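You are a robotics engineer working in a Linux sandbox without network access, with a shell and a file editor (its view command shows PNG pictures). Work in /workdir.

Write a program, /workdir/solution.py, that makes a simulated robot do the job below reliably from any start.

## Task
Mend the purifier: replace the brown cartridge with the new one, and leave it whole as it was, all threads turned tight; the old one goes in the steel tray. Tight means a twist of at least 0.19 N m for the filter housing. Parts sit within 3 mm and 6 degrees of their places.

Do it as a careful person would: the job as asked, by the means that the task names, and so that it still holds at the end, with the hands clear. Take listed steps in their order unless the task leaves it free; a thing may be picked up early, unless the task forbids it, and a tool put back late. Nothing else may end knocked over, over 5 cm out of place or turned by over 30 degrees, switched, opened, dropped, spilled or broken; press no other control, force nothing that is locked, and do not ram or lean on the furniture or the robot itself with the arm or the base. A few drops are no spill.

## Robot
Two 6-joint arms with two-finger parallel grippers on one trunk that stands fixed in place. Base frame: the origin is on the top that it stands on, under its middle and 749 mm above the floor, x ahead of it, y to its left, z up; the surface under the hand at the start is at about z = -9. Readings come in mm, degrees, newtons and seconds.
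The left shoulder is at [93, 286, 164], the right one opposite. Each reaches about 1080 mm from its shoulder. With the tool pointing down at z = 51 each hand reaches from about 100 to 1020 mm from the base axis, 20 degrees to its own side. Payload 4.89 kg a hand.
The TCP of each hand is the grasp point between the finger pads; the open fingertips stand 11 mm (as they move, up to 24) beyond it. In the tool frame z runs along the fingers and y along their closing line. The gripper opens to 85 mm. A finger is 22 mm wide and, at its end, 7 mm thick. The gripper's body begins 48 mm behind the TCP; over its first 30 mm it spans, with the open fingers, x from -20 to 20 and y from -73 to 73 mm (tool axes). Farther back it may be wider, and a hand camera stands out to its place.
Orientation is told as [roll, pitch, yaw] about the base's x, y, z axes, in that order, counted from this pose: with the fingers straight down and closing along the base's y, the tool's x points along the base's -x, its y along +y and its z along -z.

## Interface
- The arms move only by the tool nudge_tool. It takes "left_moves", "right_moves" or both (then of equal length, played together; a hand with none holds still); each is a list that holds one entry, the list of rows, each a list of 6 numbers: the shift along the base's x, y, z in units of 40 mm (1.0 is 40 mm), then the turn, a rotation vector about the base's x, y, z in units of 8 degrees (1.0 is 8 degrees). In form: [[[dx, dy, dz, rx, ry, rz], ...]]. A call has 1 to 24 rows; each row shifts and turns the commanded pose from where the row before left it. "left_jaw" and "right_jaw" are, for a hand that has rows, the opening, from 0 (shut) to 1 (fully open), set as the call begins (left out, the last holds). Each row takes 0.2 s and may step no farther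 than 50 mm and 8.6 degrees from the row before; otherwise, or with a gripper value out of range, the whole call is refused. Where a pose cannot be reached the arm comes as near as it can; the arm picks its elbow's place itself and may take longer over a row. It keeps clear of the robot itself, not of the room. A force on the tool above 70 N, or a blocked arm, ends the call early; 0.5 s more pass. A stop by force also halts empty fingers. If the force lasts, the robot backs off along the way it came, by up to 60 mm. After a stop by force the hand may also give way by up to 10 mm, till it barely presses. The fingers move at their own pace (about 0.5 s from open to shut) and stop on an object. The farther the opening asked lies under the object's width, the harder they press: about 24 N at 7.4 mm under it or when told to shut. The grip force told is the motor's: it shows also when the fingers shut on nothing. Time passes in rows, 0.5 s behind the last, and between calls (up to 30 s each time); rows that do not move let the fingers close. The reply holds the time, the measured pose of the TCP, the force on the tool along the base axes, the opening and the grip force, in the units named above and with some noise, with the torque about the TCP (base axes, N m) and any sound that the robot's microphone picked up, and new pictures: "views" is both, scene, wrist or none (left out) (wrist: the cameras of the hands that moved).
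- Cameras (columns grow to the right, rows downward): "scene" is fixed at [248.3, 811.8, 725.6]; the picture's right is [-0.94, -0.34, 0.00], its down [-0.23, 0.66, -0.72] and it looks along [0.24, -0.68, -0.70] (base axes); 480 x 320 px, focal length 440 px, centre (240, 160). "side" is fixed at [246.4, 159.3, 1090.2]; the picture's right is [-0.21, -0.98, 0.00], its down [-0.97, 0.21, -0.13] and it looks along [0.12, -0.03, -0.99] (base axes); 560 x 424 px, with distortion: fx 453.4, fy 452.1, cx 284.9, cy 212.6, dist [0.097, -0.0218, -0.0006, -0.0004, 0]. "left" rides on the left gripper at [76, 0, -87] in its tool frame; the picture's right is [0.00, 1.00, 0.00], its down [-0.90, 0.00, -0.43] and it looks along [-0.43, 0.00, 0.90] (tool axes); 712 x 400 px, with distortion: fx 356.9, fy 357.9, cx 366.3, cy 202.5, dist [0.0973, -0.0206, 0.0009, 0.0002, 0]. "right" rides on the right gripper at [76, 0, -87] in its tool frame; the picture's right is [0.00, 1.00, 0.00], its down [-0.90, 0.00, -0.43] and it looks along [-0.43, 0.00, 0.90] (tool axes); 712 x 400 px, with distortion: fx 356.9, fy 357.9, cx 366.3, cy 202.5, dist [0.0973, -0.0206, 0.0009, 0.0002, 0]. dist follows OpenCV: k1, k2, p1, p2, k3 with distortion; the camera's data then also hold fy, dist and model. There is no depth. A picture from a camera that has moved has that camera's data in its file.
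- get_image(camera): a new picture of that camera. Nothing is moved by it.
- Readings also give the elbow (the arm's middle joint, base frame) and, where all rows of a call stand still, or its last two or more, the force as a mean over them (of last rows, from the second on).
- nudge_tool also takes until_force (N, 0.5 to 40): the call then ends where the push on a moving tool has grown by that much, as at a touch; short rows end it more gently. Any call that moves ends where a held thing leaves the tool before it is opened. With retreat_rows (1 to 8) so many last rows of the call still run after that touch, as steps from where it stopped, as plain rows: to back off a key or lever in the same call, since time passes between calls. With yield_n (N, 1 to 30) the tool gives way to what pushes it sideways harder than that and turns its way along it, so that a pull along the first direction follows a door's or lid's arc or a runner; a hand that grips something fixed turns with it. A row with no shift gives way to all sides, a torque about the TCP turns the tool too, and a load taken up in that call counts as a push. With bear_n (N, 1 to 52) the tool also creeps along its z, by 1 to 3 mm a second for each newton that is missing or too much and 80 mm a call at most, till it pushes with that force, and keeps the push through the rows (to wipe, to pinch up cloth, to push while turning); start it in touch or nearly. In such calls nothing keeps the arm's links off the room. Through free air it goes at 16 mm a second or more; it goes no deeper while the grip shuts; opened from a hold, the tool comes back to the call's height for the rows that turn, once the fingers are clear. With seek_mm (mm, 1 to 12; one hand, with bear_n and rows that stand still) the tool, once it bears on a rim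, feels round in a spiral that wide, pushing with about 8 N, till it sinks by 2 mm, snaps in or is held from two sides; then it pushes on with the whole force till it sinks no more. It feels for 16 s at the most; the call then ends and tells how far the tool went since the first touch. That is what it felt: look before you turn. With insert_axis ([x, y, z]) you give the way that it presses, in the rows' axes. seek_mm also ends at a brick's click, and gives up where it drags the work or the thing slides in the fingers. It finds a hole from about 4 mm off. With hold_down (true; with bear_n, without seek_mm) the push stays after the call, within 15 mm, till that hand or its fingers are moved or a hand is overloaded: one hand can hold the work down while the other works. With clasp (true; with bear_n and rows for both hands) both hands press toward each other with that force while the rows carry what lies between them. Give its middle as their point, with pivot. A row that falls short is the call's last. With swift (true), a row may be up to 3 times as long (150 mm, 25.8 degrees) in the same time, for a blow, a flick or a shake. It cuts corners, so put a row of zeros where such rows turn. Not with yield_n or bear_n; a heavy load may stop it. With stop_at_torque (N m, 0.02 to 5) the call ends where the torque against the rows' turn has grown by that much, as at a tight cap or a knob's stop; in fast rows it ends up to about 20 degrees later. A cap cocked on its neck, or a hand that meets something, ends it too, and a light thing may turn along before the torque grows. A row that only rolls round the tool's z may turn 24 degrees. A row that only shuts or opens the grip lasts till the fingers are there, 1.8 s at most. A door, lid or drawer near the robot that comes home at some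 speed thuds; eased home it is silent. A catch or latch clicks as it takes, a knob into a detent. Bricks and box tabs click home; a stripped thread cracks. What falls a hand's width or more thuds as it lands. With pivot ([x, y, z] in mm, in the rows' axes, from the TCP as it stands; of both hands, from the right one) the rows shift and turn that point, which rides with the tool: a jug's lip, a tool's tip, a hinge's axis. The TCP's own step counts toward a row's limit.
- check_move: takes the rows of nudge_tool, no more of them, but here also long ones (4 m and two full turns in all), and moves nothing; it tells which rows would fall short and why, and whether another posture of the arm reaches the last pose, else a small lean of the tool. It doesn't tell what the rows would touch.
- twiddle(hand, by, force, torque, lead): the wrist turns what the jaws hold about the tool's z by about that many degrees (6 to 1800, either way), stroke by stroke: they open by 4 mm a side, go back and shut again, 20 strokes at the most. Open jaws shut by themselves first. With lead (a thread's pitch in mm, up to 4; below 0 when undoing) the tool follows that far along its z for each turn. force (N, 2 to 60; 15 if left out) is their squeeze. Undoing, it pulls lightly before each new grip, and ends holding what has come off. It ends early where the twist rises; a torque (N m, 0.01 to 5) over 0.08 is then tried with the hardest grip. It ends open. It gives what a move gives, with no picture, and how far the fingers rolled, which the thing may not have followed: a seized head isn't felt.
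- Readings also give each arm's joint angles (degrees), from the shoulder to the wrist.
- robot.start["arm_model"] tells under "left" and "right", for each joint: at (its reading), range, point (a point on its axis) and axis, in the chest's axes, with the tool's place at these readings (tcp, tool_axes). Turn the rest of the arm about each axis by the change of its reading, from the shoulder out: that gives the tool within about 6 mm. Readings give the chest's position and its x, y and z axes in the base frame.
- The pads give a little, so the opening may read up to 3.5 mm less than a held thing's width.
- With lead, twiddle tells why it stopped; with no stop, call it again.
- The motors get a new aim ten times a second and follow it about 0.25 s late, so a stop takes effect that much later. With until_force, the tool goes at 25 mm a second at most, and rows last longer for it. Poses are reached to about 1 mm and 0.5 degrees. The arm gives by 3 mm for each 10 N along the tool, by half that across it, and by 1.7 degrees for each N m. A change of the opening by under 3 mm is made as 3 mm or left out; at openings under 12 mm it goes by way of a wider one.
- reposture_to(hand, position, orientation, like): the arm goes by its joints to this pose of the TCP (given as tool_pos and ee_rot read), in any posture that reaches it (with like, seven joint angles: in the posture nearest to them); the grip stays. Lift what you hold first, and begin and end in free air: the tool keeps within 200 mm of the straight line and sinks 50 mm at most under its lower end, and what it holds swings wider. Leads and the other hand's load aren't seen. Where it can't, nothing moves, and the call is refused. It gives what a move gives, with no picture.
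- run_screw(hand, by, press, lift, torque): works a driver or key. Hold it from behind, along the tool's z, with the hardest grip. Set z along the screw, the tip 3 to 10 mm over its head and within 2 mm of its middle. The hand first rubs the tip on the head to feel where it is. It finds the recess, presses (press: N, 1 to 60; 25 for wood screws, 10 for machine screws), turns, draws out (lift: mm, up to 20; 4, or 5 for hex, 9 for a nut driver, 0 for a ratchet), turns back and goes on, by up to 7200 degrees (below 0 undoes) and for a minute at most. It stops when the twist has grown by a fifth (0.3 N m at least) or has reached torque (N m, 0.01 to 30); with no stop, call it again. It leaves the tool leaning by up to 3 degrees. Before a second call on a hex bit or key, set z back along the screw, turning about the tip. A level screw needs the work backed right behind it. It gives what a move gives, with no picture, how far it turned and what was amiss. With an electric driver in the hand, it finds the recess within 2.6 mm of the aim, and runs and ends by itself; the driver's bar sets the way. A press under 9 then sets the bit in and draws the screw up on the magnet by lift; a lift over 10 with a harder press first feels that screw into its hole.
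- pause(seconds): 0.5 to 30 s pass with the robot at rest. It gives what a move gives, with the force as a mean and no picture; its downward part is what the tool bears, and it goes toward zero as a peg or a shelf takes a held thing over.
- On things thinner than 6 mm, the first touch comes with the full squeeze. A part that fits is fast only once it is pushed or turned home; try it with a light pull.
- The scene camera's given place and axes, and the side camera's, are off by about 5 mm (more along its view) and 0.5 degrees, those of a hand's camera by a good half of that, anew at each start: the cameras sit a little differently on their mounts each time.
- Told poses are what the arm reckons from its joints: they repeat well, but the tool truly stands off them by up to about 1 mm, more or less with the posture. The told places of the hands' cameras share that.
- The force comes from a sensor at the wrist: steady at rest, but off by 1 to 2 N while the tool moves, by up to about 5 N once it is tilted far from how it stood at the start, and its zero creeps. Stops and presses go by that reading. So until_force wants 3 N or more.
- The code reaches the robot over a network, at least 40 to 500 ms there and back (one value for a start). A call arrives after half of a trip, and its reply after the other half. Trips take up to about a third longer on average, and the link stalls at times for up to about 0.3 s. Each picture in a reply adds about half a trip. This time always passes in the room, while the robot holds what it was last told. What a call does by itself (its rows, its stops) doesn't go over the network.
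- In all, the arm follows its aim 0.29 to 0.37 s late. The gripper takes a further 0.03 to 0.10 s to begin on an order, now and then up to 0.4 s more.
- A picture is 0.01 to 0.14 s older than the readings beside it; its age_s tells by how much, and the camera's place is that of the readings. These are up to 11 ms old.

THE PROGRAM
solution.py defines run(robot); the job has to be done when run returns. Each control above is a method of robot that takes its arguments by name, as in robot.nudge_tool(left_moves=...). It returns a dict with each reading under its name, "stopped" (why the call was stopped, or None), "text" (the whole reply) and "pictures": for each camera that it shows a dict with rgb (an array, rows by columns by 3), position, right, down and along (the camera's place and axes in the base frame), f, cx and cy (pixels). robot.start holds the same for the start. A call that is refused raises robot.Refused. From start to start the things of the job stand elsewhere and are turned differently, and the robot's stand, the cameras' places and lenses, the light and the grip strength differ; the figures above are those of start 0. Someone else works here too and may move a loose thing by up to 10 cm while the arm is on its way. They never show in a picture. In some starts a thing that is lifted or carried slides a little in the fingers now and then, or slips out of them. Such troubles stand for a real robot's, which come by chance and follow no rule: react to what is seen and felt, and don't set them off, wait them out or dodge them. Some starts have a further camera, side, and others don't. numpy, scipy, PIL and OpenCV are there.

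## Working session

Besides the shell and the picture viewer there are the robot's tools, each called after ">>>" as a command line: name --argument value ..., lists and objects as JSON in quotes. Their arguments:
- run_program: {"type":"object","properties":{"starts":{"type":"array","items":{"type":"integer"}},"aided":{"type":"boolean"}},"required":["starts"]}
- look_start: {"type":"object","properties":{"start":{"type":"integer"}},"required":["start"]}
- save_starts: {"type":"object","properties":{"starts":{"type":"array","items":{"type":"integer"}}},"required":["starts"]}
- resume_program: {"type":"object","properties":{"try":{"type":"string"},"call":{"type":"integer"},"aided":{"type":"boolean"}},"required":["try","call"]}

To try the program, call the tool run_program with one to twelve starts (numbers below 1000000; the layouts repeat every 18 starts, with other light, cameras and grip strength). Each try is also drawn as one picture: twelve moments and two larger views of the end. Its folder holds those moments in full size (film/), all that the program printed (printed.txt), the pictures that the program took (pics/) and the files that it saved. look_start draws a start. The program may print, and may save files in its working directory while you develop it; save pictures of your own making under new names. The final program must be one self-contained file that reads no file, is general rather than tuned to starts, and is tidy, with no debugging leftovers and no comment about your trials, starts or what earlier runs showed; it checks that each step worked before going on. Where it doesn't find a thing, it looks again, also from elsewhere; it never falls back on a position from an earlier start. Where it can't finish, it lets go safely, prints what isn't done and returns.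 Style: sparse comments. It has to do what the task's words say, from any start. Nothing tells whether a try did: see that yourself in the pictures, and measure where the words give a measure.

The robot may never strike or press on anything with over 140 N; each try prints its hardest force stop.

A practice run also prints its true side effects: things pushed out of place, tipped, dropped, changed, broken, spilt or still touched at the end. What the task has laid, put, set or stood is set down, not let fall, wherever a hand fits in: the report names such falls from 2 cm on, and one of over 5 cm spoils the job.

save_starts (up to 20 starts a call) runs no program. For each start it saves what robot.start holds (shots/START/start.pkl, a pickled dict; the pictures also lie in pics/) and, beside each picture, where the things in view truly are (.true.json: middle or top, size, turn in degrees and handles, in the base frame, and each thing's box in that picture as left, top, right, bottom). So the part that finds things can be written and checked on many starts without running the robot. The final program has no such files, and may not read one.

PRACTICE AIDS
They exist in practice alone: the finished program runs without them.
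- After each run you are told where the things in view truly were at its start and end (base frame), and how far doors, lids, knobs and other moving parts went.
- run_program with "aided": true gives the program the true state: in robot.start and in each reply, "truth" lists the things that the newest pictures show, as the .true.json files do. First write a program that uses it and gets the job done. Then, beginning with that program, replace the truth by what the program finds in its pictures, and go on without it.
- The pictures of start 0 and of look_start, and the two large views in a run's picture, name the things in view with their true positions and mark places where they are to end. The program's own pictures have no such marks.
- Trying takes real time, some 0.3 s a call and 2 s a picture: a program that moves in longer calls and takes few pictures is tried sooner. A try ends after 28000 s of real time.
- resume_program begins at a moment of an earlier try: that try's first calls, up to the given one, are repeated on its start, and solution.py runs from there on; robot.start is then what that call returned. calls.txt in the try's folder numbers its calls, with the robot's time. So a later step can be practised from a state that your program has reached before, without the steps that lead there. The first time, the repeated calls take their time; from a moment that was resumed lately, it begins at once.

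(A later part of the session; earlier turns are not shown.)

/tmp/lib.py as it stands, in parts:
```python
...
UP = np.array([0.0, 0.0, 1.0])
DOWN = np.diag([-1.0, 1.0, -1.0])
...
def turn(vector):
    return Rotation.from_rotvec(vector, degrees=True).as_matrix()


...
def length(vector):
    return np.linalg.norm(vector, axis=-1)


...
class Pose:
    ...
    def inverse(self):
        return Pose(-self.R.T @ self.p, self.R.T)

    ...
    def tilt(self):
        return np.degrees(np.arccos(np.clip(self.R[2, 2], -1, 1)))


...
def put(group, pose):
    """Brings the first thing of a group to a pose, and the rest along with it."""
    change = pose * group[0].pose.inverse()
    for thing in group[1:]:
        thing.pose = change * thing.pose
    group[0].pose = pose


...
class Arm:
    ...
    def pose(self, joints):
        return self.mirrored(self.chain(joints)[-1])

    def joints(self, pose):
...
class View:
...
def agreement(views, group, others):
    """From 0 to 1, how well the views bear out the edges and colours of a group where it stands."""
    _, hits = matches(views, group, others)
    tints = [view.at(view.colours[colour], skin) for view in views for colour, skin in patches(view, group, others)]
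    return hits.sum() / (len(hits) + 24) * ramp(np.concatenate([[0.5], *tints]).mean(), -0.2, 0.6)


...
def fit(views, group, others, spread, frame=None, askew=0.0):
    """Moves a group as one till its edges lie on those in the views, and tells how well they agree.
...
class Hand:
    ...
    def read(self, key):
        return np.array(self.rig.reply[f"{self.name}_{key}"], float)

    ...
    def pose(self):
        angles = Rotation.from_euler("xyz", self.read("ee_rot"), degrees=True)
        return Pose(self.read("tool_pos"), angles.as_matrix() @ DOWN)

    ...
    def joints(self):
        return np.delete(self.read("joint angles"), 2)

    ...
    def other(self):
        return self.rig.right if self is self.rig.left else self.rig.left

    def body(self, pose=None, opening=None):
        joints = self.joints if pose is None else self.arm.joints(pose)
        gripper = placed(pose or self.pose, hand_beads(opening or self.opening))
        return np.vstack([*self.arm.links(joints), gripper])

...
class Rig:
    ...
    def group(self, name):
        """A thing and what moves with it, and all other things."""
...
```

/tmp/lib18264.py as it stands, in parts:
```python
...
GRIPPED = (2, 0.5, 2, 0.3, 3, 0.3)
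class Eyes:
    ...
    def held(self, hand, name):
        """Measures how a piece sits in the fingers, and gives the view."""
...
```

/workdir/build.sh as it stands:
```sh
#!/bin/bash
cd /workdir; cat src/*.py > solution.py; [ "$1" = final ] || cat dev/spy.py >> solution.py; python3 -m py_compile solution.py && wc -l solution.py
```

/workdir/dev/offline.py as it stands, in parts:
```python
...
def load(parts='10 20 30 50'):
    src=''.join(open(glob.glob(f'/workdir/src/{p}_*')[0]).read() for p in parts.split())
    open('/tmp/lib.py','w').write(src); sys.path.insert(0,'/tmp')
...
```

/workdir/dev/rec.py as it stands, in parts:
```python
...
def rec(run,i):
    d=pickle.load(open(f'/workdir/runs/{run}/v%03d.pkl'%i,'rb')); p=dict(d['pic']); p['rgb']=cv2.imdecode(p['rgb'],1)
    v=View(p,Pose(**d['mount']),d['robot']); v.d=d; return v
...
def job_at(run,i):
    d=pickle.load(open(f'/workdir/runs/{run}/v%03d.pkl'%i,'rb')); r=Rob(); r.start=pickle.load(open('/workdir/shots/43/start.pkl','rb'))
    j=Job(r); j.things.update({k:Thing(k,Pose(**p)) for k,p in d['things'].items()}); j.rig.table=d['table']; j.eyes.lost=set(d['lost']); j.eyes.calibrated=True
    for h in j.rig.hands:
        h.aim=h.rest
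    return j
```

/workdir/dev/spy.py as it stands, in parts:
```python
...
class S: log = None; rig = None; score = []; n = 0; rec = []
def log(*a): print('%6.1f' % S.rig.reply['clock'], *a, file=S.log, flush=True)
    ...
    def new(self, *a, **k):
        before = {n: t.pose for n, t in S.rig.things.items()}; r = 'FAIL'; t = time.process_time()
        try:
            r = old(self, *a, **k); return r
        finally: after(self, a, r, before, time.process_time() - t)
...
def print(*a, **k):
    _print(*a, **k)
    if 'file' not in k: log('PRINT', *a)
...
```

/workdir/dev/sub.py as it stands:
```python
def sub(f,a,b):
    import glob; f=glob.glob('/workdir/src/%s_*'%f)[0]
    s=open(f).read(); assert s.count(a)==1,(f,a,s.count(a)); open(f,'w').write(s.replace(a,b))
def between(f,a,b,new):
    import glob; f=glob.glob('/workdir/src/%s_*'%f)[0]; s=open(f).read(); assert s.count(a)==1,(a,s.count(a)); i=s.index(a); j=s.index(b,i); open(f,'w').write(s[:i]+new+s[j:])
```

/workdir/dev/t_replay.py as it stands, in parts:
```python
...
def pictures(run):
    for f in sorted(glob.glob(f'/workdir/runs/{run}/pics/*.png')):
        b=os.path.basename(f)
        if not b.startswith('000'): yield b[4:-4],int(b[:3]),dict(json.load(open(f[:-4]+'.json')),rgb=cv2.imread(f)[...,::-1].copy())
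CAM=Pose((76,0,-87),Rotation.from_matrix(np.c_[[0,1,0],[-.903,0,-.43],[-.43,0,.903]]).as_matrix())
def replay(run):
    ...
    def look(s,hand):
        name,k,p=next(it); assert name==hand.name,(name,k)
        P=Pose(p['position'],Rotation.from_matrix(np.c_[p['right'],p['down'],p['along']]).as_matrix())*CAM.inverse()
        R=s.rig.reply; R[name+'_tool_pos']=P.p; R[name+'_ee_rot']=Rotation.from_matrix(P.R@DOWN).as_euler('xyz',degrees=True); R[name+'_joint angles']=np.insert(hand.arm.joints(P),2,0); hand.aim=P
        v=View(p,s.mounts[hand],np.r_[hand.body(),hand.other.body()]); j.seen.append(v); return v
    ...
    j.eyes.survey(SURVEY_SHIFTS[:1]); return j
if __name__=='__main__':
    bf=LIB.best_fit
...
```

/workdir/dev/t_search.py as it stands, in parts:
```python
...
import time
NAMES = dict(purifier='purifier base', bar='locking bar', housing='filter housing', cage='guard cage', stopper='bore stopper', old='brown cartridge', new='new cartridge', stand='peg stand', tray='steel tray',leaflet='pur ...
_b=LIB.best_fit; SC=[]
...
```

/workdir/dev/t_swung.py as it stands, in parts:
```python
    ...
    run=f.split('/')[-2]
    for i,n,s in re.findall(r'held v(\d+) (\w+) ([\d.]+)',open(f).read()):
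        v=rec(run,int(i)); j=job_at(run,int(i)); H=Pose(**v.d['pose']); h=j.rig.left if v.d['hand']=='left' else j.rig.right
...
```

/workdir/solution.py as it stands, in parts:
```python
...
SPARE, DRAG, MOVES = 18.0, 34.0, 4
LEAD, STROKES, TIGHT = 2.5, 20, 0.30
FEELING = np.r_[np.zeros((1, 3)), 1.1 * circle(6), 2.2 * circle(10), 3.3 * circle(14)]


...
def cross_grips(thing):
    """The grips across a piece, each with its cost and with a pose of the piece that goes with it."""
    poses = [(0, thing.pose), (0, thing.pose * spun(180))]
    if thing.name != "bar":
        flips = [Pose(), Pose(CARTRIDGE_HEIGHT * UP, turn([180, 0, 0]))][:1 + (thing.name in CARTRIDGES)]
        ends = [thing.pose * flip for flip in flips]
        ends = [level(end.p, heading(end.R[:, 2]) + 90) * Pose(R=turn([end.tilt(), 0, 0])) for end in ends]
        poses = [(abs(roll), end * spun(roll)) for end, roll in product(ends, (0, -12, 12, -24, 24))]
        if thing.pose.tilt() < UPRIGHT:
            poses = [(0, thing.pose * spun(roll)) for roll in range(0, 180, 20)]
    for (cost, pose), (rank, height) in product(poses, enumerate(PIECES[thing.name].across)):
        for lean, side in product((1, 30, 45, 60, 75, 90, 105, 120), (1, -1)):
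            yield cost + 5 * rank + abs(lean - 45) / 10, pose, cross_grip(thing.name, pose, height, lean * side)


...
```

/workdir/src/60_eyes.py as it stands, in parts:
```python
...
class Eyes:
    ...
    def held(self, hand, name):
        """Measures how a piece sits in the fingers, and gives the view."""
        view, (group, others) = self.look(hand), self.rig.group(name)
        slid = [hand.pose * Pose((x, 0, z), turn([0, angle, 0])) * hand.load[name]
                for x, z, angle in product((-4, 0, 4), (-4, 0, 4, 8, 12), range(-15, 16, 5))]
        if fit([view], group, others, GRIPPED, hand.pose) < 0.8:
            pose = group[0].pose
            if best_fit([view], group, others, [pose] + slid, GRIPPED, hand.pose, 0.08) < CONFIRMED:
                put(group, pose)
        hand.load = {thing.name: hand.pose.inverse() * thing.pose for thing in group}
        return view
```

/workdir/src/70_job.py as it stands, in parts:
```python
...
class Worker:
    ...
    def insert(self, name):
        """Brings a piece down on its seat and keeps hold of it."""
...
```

```bash
cd /workdir; grep -A14 "STEP put the brown" runs/061_start8016/log.txt | cut -c1-230; echo; grep -A400 "STEP put the locking bar back" runs/061_start8010/log.txt | grep -v "    T " | cut -c1-130 | awk 'NR<20 || NR>96'; cat dev/resume.py
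```

```text
 334.6 STEP put the brown cartridge in the tray
 347.7  confirm v27 r old 0.86 [ 0.1 -0.  -0.1] err [0.4 0.6 0.3] 
 352.2     T False right 5 [0.6 0.5 0.4] None
 353.1  confirm v28 r old 0.87 [ 0.  -0.8  0.1] err [ 0.4 -0.2  0.4] 
 355.2   close old 38.1 25.7 [ 0.3 -0.3  0.6] 
 357.3     T False right 5 [ 0.1 -0.2  0. ] None
 362.5  held v29 old 0.81 [32.8 -0.3 68.3] [-24.7   0.3] open 38.1 err [0.1 0.1 0.2] 0.1s
 362.5  confirm v29 r tray 0.60 [ 0.  -0.5 -0.1] err [ 0.6 -0.8  0.6] 
 366.4     T False right 5 [-0.3  0.3  0.5] None
 371.1   touch new [-0.2  0.1 15.7] [ 0.7 -1.   0.5] True
 371.1     T True right 1 [-0.2  0.1 15.7] stopped in row 20 (right hand): the force on the tool changed by as much as was asked; the commanded pose now lies on the row's line, as far along as the tool got
 374.6  confirm v30 r old 0.83 [-1.2  0.1  0. ] err [-0.2  0.2 -0.8] 
 374.6  set_down r old [ 193.9 -266.8   -1.3] tilt 0 
 374.6 STEP put the new cartridge in
 391.5  confirm v31 l new 0.79 [ 0.3  0.2 -0. ] err [-0.4  0.3  0.1] 

 595.3 STEP put the locking bar back
 605.5  confirm v39 l bar 0.92 [-0.   0.1  0. ] err [-1.  -0.4  0.9] 
 611.7  confirm v40 l bar 0.07 [0. 0. 0.] err [ 92.  -36.4   0.9] FAIL
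 611.7 PRINT Trying to put the locking bar back: the bar is not where it was
 642.2  search bar 0.75 [127.  226.7  -2. ] tilt 0 err [-1.   0.7  1. ]  47s
 682.1  confirm v47 l bar 0.89 [ 0.  -0.3 -0. ] err [-0.9  0.4  0.9] 
 688.3  confirm v48 l bar 0.84 [0.4 0.1 0.2] err [-0.5  0.5  1.1] 
 690.9   close bar 13.9 22.7 [ 0.6 -0.6  0.5] 
 709.8  held v49 bar 0.82 [16.8 -0.1 36.5] [-24.   -0.1] open 13.9 err [-0.8  0.2 -1.5] 1.1s
 709.8  confirm v49 l purifier 0.70 [ 1.5  1.3 -0. ] err [1.8 1.9 1.1] 
 716.0   touch new [-0.4 -0.4 18.7] [-1.4 -1.5  0.1] True
 718.3  held v50 bar 0.79 [16.4 -0.3 35.6] [-23.2  -0. ] open 13.9 err [-1.   0.3 -0.8] 1.2s
 718.3  confirm v50 l purifier 0.79 [0.3 0.5 0. ] err [2.1 2.4 1.1] 
 722.3   touch new [ 0.5  0.5 22.3] [0.3 0.2 0.1] True
 724.6  held v51 bar 0.78 [16.6 -0.1 35.7] [-23.2  -0. ] open 13.9 err [-1.2 -0.2 -1. ] 1.2s
 724.6  confirm v51 l purifier 0.76 [ 0.  -0.1  0. ] err [2.1 2.4 1.1] 
 729.0   touch new [ 0.2 -0.2 21.9] [ 0.5  0.4 -0.7] True
 731.2  held v52 bar 0.79 [16.7 -0.4 35.3] [-23.3   0.1] open 13.9 err [-0.2  0.9 -0.7] 1.2s
 731.2  confirm v52 l purifier 0.78 [0.1 0.2 0.1] err [2.2 2.6 1.2] 
 903.2  confirm v78 l purifier 0.83 [-0.1  0.3 -0. ] err [0.1 0.8 0.3] 
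 906.5   touch new [-0.4  0.8 22. ] [ 0.9 -0.1 -0.4] True
 908.8  held v79 bar 0.77 [16.8 -0.1 35.5] [-24.2   0.5] open 13.9 err [-0.7 -0.  -1.2] 1.4s
 908.8  confirm v79 l purifier 0.79 [ 0.2 -0.4  0. ] err [0.3 0.4 0.3] 
 913.2   touch new [-0.5  0.4 21.9] [-2.1 -0.4 -0.4] True
 915.9 PRINT Trying to put the locking bar back: the bar does not go onto its seat
 919.5  held v80 bar 0.81 [17.2 -0.4 35.8] [-24.5   0.5] open 13.9 err [-0.6 -0.2 -1.5] 0.1s
 928.1   touch new [ 0.2  0.4 14.9] [ 0.4  0.1 -0.2] True
 932.4  confirm v81 l bar 0.89 [-0.8  0.4  0.1] err [-0.8 -0.6  1. ] 
 932.4  set_down l bar [290.  260.   -2.1] tilt 0 
 944.1  confirm v82 l bar 0.92 [0.2 1.2 0.1] err [-0.5  0.6  1. ] 
 950.5  confirm v83 l bar 0.86 [-0.2 -0.3  0.1] err [-0.8  0.3  1.2] 
 953.2   close bar 13.9 23.1 [ 0.  -0.8  0. ] 
 959.6  held v84 bar 0.76 [-0.1  0.  35.2] [ 0. -0.] open 13.9 err [-0.3  0.4  1.2] 1.2s
 959.6  confirm v84 l purifier 0.84 [-0.7  0.3 -0.1] err [-0.3  0.5  0.2] 
 967.6   touch new [0.4 0.1 6.6] [ 0.3 -0.9  0.3] True
 971.8  confirm v85 l bar 0.88 [0.5 0.5 0.1] err [-0.3  0.5  0.4] 
 971.8 STEP take the hands away
 975.6 PRINT The cartridge is replaced and the purifier is closed.
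"usage: resume.py run view_index step_index [lost,...]; appends a run() that starts from a recorded state"
import sys,base64,zlib
sys.path.insert(0,'/workdir/dev')
from rec import *
run_,i,k=sys.argv[1],int(sys.argv[2]),int(sys.argv[3]); lost=sys.argv[4].split(',') if sys.argv[4:] else []
load=lambda i: pickle.load(open(f'/workdir/runs/{run_}/v%03d.pkl'%i,'rb'))
mounts={}
for n in range(1,nviews(run_)+1): d=load(n); mounts[d['hand']]=d['mount']
d=load(i); bg=[{x:load(n)[x] for x in ('pic','robot','hand')} for n in surveys(run_)[0]]
blob=base64.b64encode(pickle.dumps(dict(things=d['things'],table=d['table'],mounts=mounts,bg=bg)))
open('/workdir/solution.py','a').write('''
import base64
def _run(robot):
    d = pickle.loads(base64.b64decode(%r))
    robot.start.setdefault('arm_model', %r)
    job = Job(robot); S.rig = job.rig
    job.things.update({k: Thing(k, Pose(**p)) for k, p in d['things'].items()}); job.rig.table = d['table']
    e = job.eyes; e.lost = set(%r); e.calibrated = True
    e.mounts = {h: Pose(**d['mounts'][h.name]) for h in job.rig.hands}
    e.background = [View(dict(b['pic'], rgb=cv2.imdecode(b['pic']['rgb'], 1)), Pose(**d['mounts'][b['hand']]), b['robot']) for b in d['bg']]
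    e.ground(e.background)
    for s in job.steps()[%d:]:
        if not job.attempt(*s): break
''' % (blob, pickle.load(open('/workdir/shots/%s/start.pkl'%run_.split('start')[1],'rb'))['arm_model'], lost, k))
```

```bash
cd /workdir && ./build.sh final && cd dev && cat > t_8016.py <<'E'
from t_replay import *
j=job_at('061_start8016',28); mount=Pose(**rec('061_start8016',28).d['mount']); hand=j.rig.right
pics={k:p for n,k,p in pictures('060_start8016')}
def at(k):
    p=pics[k]; P=Pose(p['position'],Rotation.from_matrix(np.c_[p['right'],p['down'],p['along']]).as_matrix())*CAM.inverse()
    R=j.rig.reply; R['right_tool_pos']=P.p; R['right_ee_rot']=Rotation.from_matrix(P.R@DOWN).as_euler('xyz',degrees=True); R['right_joint angles']=np.insert(hand.arm.joints(P),2,0); R['right_opening']=38; hand.aim=P
    for n,o in hand.load.items(): j.things[n].pose=P*o
    return View(p,mount,np.r_[hand.body(),hand.other.body()])
at(169); hand.load={'old':hand.pose.inverse()*j.things['old'].pose}; nominal=hand.load['old']; print(nominal.p,np.degrees(np.arcsin(nominal.R[:2,2])))
for k in (175,196,231,236):
    v=at(k); Eyes.look=lambda s,h:v
    g,o=j.rig.group('old'); keep=g[0].pose; put(g,hand.pose*nominal); s0=fit([v],g,o,GRIPPED,hand.pose); l=hand.pose.inverse()*g[0].pose; put(g,keep)
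    j.eyes.held(hand,'old'); L=hand.load['old']
    print(k,'from nominal %.2f'%s0,l.p,np.degrees(np.arcsin(l.R[:2,2])),'| held %.2f'%agreement([v],g,o),L.p,np.degrees(np.arcsin(L.R[:2,2])),'TCP in piece',L.inverse().p)
E
python3 t_8016.py
```

```text
1586 solution.py
[31.3 -1.3 68.9] [-24.9  -0.1]
175 from nominal 0.62 [31.5 -0.  67.9] [-25.4  -0.3] | held 0.60 [31.6  0.1 67.9] [-25.6  -0.3] TCP in piece [-0.9  0.3 74.9]
196 from nominal 0.58 [31.9 -0.2 68.8] [-25.5  -0.2] | held 0.60 [32.  -0.1 68.9] [-25.7  -0. ] TCP in piece [-1.1  0.2 75.9]
231 from nominal 0.62 [30.6 -0.1 68.5] [-23.7  -0.3] | held 0.73 [43.  -0.  76.2] [-33.3  -0.1] TCP in piece [-5.9  0.2 87.3]
236 from nominal 0.53 [32.1 -0.1 68.7] [-25.1  -0.2] | held 0.84 [41.5 -0.2 87.7] [-26.7   0.1] TCP in piece [-2.3  0.  97. ]
```

```bash
cd /workdir/dev && nproc && cat > t_held.py <<'E'
from rec import *
from multiprocessing import Pool
cv2.setNumThreads(1)
NAMES = dict(bar='locking bar', housing='filter housing', cage='guard cage', old='brown cartridge', new='new cartridge')
MID = dict(bar=16, housing=66.5, cage=40.5, old=41.5, new=41.5)
def one(a):
    run,i,name=a
    v=rec(run,i); d=v.d; T=[np.array(t['centre']) for t in d['truth'] or [] if t['name']==NAMES[name]]
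    if not T: return None
    j=job_at(run,i); hand=getattr(j.rig,d['hand']); P=Pose(**d['pose'])
    g,o=j.rig.group(name); load=P.inverse()*g[0].pose
    err=lambda: min(length(g[0].pose((0,0,MID[name]))-t) for t in T)
    s=fit([v],g,o,GRIPPED,P); pose=g[0].pose; res=[(99,99,99,s,err())]
    if s<0.8:
        for x,z,an in product(range(-12,13,4),range(-4,29,4),range(-15,16,5)):
            put(g,P*Pose((x,0,z),turn([0,an,0]))*load); res.append((x,z,an,fit([v],g,o,GRIPPED,P),err()))
    return a,P.R.T@-UP,np.array(res)
if __name__=='__main__':
    jobs=[]
    for f in sorted(glob.glob('/workdir/runs/0[456]*/log.txt')):
        last=None;n=0
        for m in re.finditer(r'held v(\d+) (\w+)',open(f).read()):
            i=int(m.group(1)); n=n+1 if last==i-1 else 0; last=i
            if n<2: jobs.append((f.split('/')[3],i,m.group(2)))
    with Pool(os.cpu_count()) as p: R=[r for r in p.map(one,jobs,1) if r]
    pickle.dump(R,open('/tmp/held.pkl','wb')); print(len(R))
E
OMP_NUM_THREADS=1 OPENBLAS_NUM_THREADS=1 timeout 560 python3 t_held.py && python3 - <<'E'
import pickle,numpy as np
R=pickle.load(open('/tmp/held.pkl','rb'))
print('searched',sum(len(r)>1 for _,_,r in R))
def pick(r,m):
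    m=m.copy(); m[0]=True; q=r[m]; s=q[:,3].copy(); s[0]+=0.08*(s[0]>0.4); k=s.argmax()
    if q[k,3]<0.4: k=0
    return q[k]
marg=[]
for a,down,r in R:
    A=pick(r,(abs(r[:,0])<=4)&(r[:,1]<=12)); C=pick(r,r[:,0]<1e3)
    bad=r[r[:,4]>5]
    if len(bad) and r[0,4]<4: marg.append((round(bad[:,3].max()-r[0,3],2),a))
    if A[4]>3.5 or C[4]>3.5: print(a,'first %.2f %.1f'%tuple(r[0,3:]),'| now %.2f %.1f'%tuple(A[3:]),'| wide %.2f %.1f'%tuple(C[3:]),C[:3])
print(sorted(marg)[::-1][:12])
E
```

```text
2
```

```bash
cd /workdir/dev && pkill -f t_held.py; python3 -c "import os;print(os.cpu_count())"; sed -i 's/Pool(os.cpu_count())/Pool(2)/' t_held.py; cat > t_held2.py <<'E'
import pickle,numpy as np
R=pickle.load(open('/tmp/held.pkl','rb'))
print('views',len(R),'searched',sum(len(r)>1 for _,_,r in R))
def pick(r,m):
    m=m.copy(); m[0]=True; q=r[m]; s=q[:,3].copy(); s[0]+=0.08*(s[0]>0.4); k=s.argmax()
    if q[k,3]<0.4: k=0
    return q[k]
marg=[]
for a,down,r in R:
    A=pick(r,(abs(r[:,0])<=4)&(r[:,1]<=12)); C=pick(r,r[:,0]<1e3)
    bad=r[r[:,4]>5]
    if len(bad) and r[0,4]<4: marg.append((round(float(bad[:,3].max()-r[0,3]),2),a))
    if A[4]>4 or C[4]>4: print(*a,'first %.2f %.1f'%tuple(r[0,3:]),'| now %.2f %.1f'%tuple(A[3:]),'| wide %.2f %.1f'%tuple(C[3:]),C[:3])
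print(sorted(marg)[::-1][:10])
E
echo ready
```

```text
2
ready
```

```bash
cd /workdir/dev && OMP_NUM_THREADS=1 OPENBLAS_NUM_THREADS=1 python3 t_held.py && python3 t_held2.py
```

```text
Still running in the background as job /tmp/bash_jobs.1000/4ae7cf4799bc (pid 19512).
```

```bash
cat /tmp/bash_jobs.1000/4ae7cf4799bc/stdout | cut -c1-700; tail -3 /tmp/bash_jobs.1000/4ae7cf4799bc/stderr
```

```text
442
views 442 searched 311
042_start1021 65 housing first 0.52 3.5 | now 0.68 5.8 | wide 0.68 5.8 [  0.   0. -10.]
052_start4002 38 old first 0.53 21.5 | now 0.65 5.7 | wide 0.80 2.1 [ 4. 28.  0.]
052_start4004 103 bar first 0.77 4.2 | now 0.77 4.2 | wide 0.77 4.2 [99. 99. 99.]
052_start4006 31 new first 0.33 25.8 | now 0.50 14.9 | wide 0.66 1.9 [ 4. 20.  0.]
052_start4006 32 new first 0.39 17.1 | now 0.69 25.9 | wide 0.75 2.2 [-8. 16. 10.]
052_start4009 62 bar first 0.48 16.1 | now 0.78 5.7 | wide 0.79 1.5 [ 0. 20.  0.]
052_start4009 63 bar first 0.77 5.5 | now 0.77 5.5 | wide 0.77 5.5 [99. 99. 99.]
052_start4010 66 housing first 0.32 0.5 | now 0.73 7.5 | wide 0.73 7.5 [-4.  4. -5.]
053_start4014 53 housing first 0.53 21.1 | now 0.73 6.3 | wide 0.83 2.1 [ 0. 16.  0.]
053_start4017 38 old first 0.45 25.2 | now 0.59 10.9 | wide 0.83 2.8 [ 0. 28. 15.]
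054_start4017 39 old first 0.46 24.7 | now 0.61 11.5 | wide 0.83 1.3 [ 4. 20. 15.]
054_start4026 55 bar first 0.43 5.3 | now 0.53 10.9 | wide 0.68 32.9 [ 4. 24.  5.]
056_start5041 20 new first 0.07 25.5 | now 0.07 25.5 | wide 0.48 41.6 [ 4. 24.  5.]
056_start5041 40 new first 0.30 28.7 | now 0.30 28.7 | wide 0.30 28.7 [99. 99. 99.]
056_start5041 41 new first 0.28 30.1 | now 0.28 30.1 | wide 0.28 30.1 [99. 99. 99.]
[(0.41, ('052_start4010', 66, 'housing')), (0.16, ('042_start1021', 65, 'housing')), (0.07, ('054_start4018', 11, 'new')), (0.05, ('052_start4004', 59, 'new')), (0.05, ('042_start1019', 43, 'new')), (0.05, ('042_start1009', 18, 'new')), (0.04, ('052_start3997', 74, 'bar')), (0.03, ('053_start4015', 11, 'new')), (0.03, ('053_start4013', 18, 'new')), (0.03, ('052_start4002', 11, 'new'))]
```

```bash
cd /workdir/dev && python3 - <<'E'
import pickle,numpy as np
R=pickle.load(open('/tmp/held.pkl','rb'))
def pick(r,m):
    m=m.copy(); m[0]=True; q=r[m]; s=q[:,3].copy(); s[0]+=0.08*(s[0]>0.4); k=s.argmax()
    if q[k,3]<0.4: k=0
    return q[k]
print([(t,sum(r[0,3]<t for _,_,r in R)) for t in (.6,.65,.7,.75,.8)])
for a,down,r in sorted(R,key=lambda x:-x[2][0,3]):
    C=pick(r,r[:,0]<1e3); D=pick(r,r[:,1]%8==0)
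    if C[0]!=99: print(*a,'first %.2f %.1f'%tuple(r[0,3:]),'| wide %.2f %.1f'%tuple(C[3:]),'| z8 %.2f %.1f'%tuple(D[3:]),down.round(1))
E
python3 - <<'E'
from rec import *
v=rec('054_start4026',55); j=job_at('054_start4026',55); P=Pose(**v.d['pose']); l=P.inverse()*j.things['bar'].pose
print(l.p,l.R.round(2),[t for t in v.d['truth'] if 'bar' in t['name']], j.things['bar'].pose.tilt())
E
grep -B3 -A6 "held v55" ../runs/054_start4026/log.txt | cut -c1-140
```

```text
[(0.6, np.int64(26)), (0.65, np.int64(39)), (0.7, np.int64(76)), (0.75, np.int64(183)), (0.8, np.int64(311))]
053_start4013 33 housing first 0.72 6.6 | wide 0.87 1.0 | z8 0.87 1.0 [0. 0. 1.]
053_start4014 54 housing first 0.69 8.9 | wide 0.85 1.3 | z8 0.84 2.9 [0. 0. 1.]
042_start1023 22 housing first 0.69 11.2 | wide 0.83 2.1 | z8 0.83 2.1 [-0. -0.  1.]
053_start4013 18 new first 0.68 0.7 | wide 0.80 3.1 | z8 0.80 3.1 [0.7 0.  0.7]
052_start4000 11 new first 0.62 0.6 | wide 0.71 1.9 | z8 0.71 1.9 [0.7 0.  0.7]
053_start4016 46 housing first 0.56 22.2 | wide 0.83 0.8 | z8 0.82 1.1 [ 0. -0.  1.]
042_start1018 15 housing first 0.53 13.6 | wide 0.77 0.8 | z8 0.77 0.8 [-0. -0.  1.]
052_start4002 38 old first 0.53 21.5 | wide 0.80 2.1 | z8 0.80 0.8 [0.4 0.  0.9]
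053_start4014 53 housing first 0.53 21.1 | wide 0.83 2.1 | z8 0.83 2.1 [ 0. -0.  1.]
042_start1021 65 housing first 0.52 3.5 | wide 0.68 5.8 | z8 0.68 5.8 [ 0.7 -0.   0.7]
053_start4014 38 new first 0.51 14.6 | wide 0.79 1.9 | z8 0.79 1.9 [ 0. -0.  1.]
061_start8010 49 bar first 0.50 4.9 | wide 0.82 1.7 | z8 0.82 1.7 [ 0.4 -0.   0.9]
061_start8010 11 bar first 0.50 13.9 | wide 0.83 0.9 | z8 0.83 1.3 [0. 0. 1.]
054_start4027 29 new first 0.49 17.7 | wide 0.81 1.8 | z8 0.81 1.8 [-0. -0.  1.]
052_start3999 45 old first 0.49 17.1 | wide 0.83 0.6 | z8 0.83 0.3 [-0. -0.  1.]
052_start4009 62 bar first 0.48 16.1 | wide 0.79 1.5 | z8 0.75 3.8 [-0. -0.  1.]
054_start4017 39 old first 0.46 24.7 | wide 0.83 1.3 | z8 0.83 1.7 [-0. -0.  1.]
053_start4017 38 old first 0.45 25.2 | wide 0.83 2.8 | z8 0.82 1.9 [-0. -0.  1.]
054_start4026 55 bar first 0.43 5.3 | wide 0.68 32.9 | z8 0.68 32.9 [-0.2 -0.   1. ]
042_start1019 43 new first 0.42 0.6 | wide 0.55 2.9 | z8 0.53 4.4 [0.9 0.  0.5]
052_start4006 32 new first 0.39 17.1 | wide 0.75 2.2 | z8 0.75 2.2 [-0.3 -0.   1. ]
052_start4006 31 new first 0.33 25.8 | wide 0.66 1.9 | z8 0.65 0.4 [ 0. -0.  1.]
052_start4010 66 housing first 0.32 0.5 | wide 0.73 7.5 | z8 0.70 5.9 [0.7 0.  0.7]
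054_start4017 45 new first 0.31 15.3 | wide 0.64 2.3 | z8 0.63 0.3 [0. 0. 1.]
053_start4017 44 new first 0.28 14.3 | wide 0.63 0.7 | z8 0.63 0.7 [0. 0. 1.]
053_start4013 45 old first 0.22 22.0 | wide 0.84 0.8 | z8 0.84 0.8 [-0.  0.  1.]
056_start5041 20 new first 0.07 25.5 | wide 0.48 41.6 | z8 0.48 41.6 [ 0.7 -0.   0.7]
[-17.4  -0.   13.4] [[-0.   0.5  0.9]
 [-1.   0.  -0. ]
 [-0.  -0.9  0.5]] [{'name': 'locking bar', 'centre': [491.0, 348.0, 64.0], 'size': [128.0, 30.0, 32.0], 'yaw': 30.0, 'tilt': 0, 'foot_top_z': [48.0, 81.0]}] 108.90004324939417
 755.9  confirm v53 l bar 0.54 [ 0.4  0.2 -0. ] err [ 2.4  1.4 -4.5] 
 762.7  confirm v54 l bar 0.45 [-0.2  3.1  0.1] err [ 2.2  4.5 -4.4] 
 766.5   close bar 43.9 30.9 [0.2 0.7 3.4] 
 777.7  held v55 bar 0.53 [-23.5  -0.1  18.8] [48.3 -0.2] open 43.9 err [  0.8  -1.5 -10.8] 1.0s
 790.0   touch set_down [ 1.1 -0.4  8.4] [0.7 0.  1.7] True
 794.7  confirm v56 l bar 0.47 [-3.2  1.7 -0. ] err [-3.7  0.5 -4.5] 
 794.7  set_down l bar [497.1 337.7  15.8] tilt 109 
 814.1  confirm v57 l bar 0.36 [0. 0. 0.] err [-3.7  0.5 -4.5] FAIL
 814.1 PRINT Trying to put the locking bar back: the bar is not where it was
 866.1  search bar 0.91 [490.7 352.5  -0.8] tilt 0 err [0.7 0.5 0.2]  105s
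```

```bash
cd /workdir/dev && python3 - <<'E'
from sub import *
sub(60,"product((-4, 0, 4), (-4, 0, 4, 8, 12), range(-15, 16, 5))]","product(range(-12, 13, 4), range(0, 25, 8), range(-15, 16, 5))]")
E
python3 t_8016.py; cd /workdir; python3 - <<'E'
import glob,json
import numpy as np
for f in sorted(glob.glob(f'runs/060_start8010/pics/*.json'))[-48:]:
    j=json.load(open(f))
    if j['position'][2]<480: print(f.split('/')[-1][:-5],[round(x) for x in j['position']],np.round(j['along'],1),end='; ')
E
```

```text
[31.3 -1.3 68.9] [-24.9  -0.1]
175 from nominal 0.62 [31.5 -0.  67.9] [-25.4  -0.3] | held 0.83 [41.7  0.  88.3] [-27.   -0.2] TCP in piece [-3.   0.4 97.6]
196 from nominal 0.58 [31.9 -0.2 68.8] [-25.5  -0.2] | held 0.80 [41.  -0.3 87.3] [-25.8   0.2] TCP in piece [-1.1  0.  96.5]
231 from nominal 0.62 [30.6 -0.1 68.5] [-23.7  -0.3] | held 0.83 [40.8 -0.2 87.4] [-25.5   0.2] TCP in piece [-0.8 -0.  96.4]
236 from nominal 0.53 [32.1 -0.1 68.7] [-25.1  -0.2] | held 0.84 [41.5 -0.3 86.7] [-26.    0.3] TCP in piece [-0.7 -0.1 96.2]
226_left [427, 231, 315] [-0.2 -0.4 -0.9]; 234_left [428, 229, 283] [-0.2 -0.4 -0.9]; 243_left [156, 229, 267] [ 0.4 -0.2 -0.9]; 246_left [156, 228, 197] [ 0.4 -0.2 -0.9]; 252_left [317, 144, 366] [ 0.4  0.1 -0.9]; 299_left [323, 126, 299] [ 0.4  0.2 -0.9]; 306_left [347, 325, 200] [ 0.1 -0.2 -1. ]; 332_left [363, 274, 204] [-0.   0.1 -1. ]; 371_left [322, 411, 154] [ 0.2 -0.7 -0.7]; 374_left [325, 390, 88] [ 0.2 -0.7 -0.7]; 379_left [326, 337, 138] [-0.4 -0.6 -0.7]; 385_left [352, 381, 116] [-0.4 -0.7 -0.5]; 394_left [337, 355, 156] [-0.3 -0.5 -0.8]; 397_left [308, 302, 126] [-0.3 -0.5 -0.8]; 433_left [215, 305, 192] [ 0.4 -0.2 -0.9]; 436_left [217, 305, 121] [ 0.4 -0.2 -0.9]; 441_left [301, 78, 312] [ 0.3  0.3 -0.9]; 446_left [302, 78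, 341] [ 0.3  0.3 -0.9]; 
```

```bash
cd /workdir && python3 - <<'E'
from PIL import Image
fs=['306_left','332_left','374_left','379_left','385_left','397_left']
W=Image.new('RGB',(1602,600))
for i,f in enumerate(fs): W.paste(Image.open(f'runs/060_start8010/pics/{f}.png').resize((534,300)),(534*(i%3),300*(i//3)))
W.save('/tmp/f8010.png')
E
```

```text
(no output)
```

View /tmp/f8010.png

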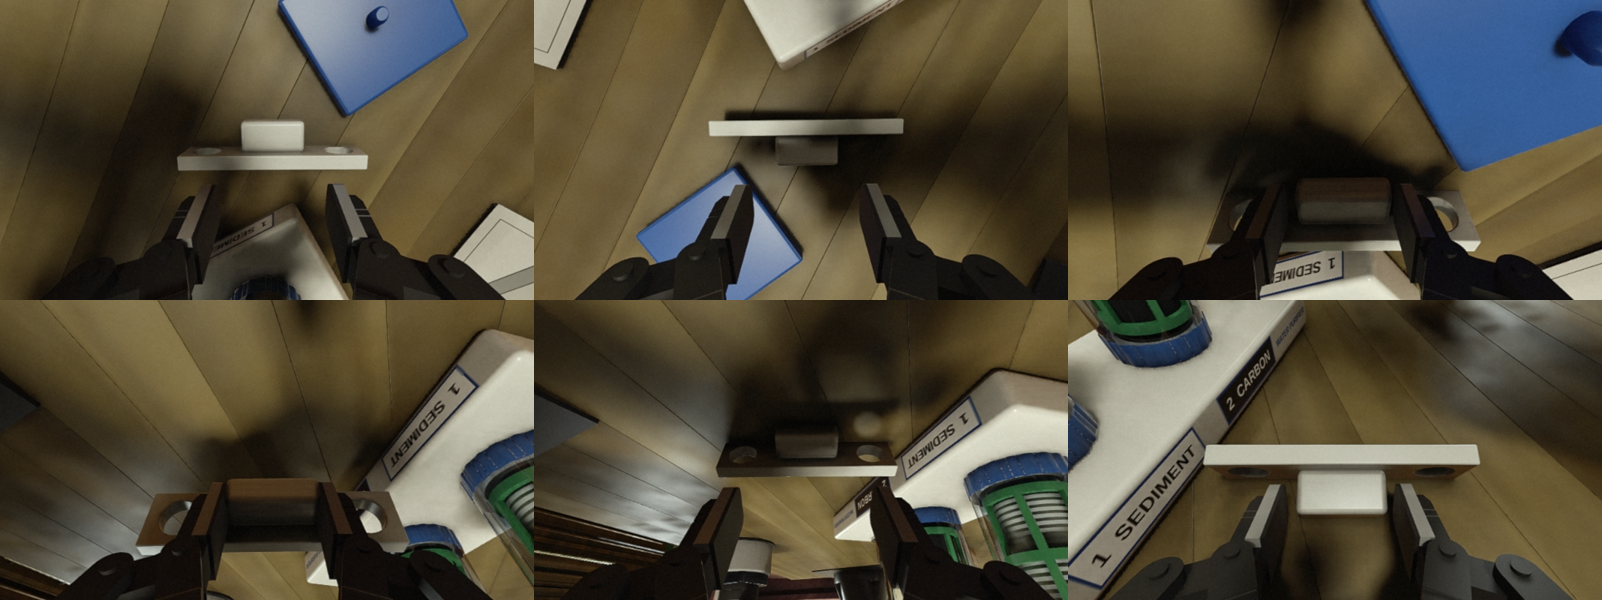

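```bash
cd /workdir/dev && python3 - <<'E'
from sub import *
sub(70,'''        for lean, side in product((1, 30, 45, 60, 75, 90, 105, 120), (1, -1)):
''','''        leans = LEANS[:4 + 2 * rank] if thing.name == "bar" else LEANS  # its plate is in the way of the rest
        for lean, side in product(leans, (1, -1)):
''')
sub(70,'''LEAD, STROKES, TIGHT = 2.5, 20, 0.30
''','''LEAD, STROKES, TIGHT = 2.5, 20, 0.30
LEANS = 1, 30, 45, 60, 75, 90, 105, 120
''')
E
timeout 300 python3 t_fake.py 19 24 | cut -c1-150; cd /workdir && ./build.sh final && cp solution.py dev/solution_062.py && awk 'length>120' solution.py | wc -l; grep -c -i "spy\|truth\|pickle" solution.py; diff dev/solution_059.py solution.py
```

```text
1 310 5.4  l new [460 290]  l bar [370 440]  l housing [ 210 -100]  l cage [350 300]  l old [ 312 -238] ok 
6 316 5.1  l new [140  50]  l bar [440 160]  l housing [160 130]  l cage [440 270]  r old [ 193 -266] ok 
1588 solution.py
0
0
1040c1040
<                 for x, z, angle in product((-4, 0, 4), (-4, 0, 4, 8, 12), range(-15, 16, 5))]
---
>                 for x, z, angle in product(range(-12, 13, 4), range(0, 25, 8), range(-15, 16, 5))]
1052a1053
> LEANS = 1, 30, 45, 60, 75, 90, 105, 120
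1087c1088,1089
<         for lean, side in product((1, 30, 45, 60, 75, 90, 105, 120), (1, -1)):
---
>         leans = LEANS[:4 + 2 * rank] if thing.name == "bar" else LEANS  # its plate is in the way of the rest
>         for lean, side in product(leans, (1, -1)):
```

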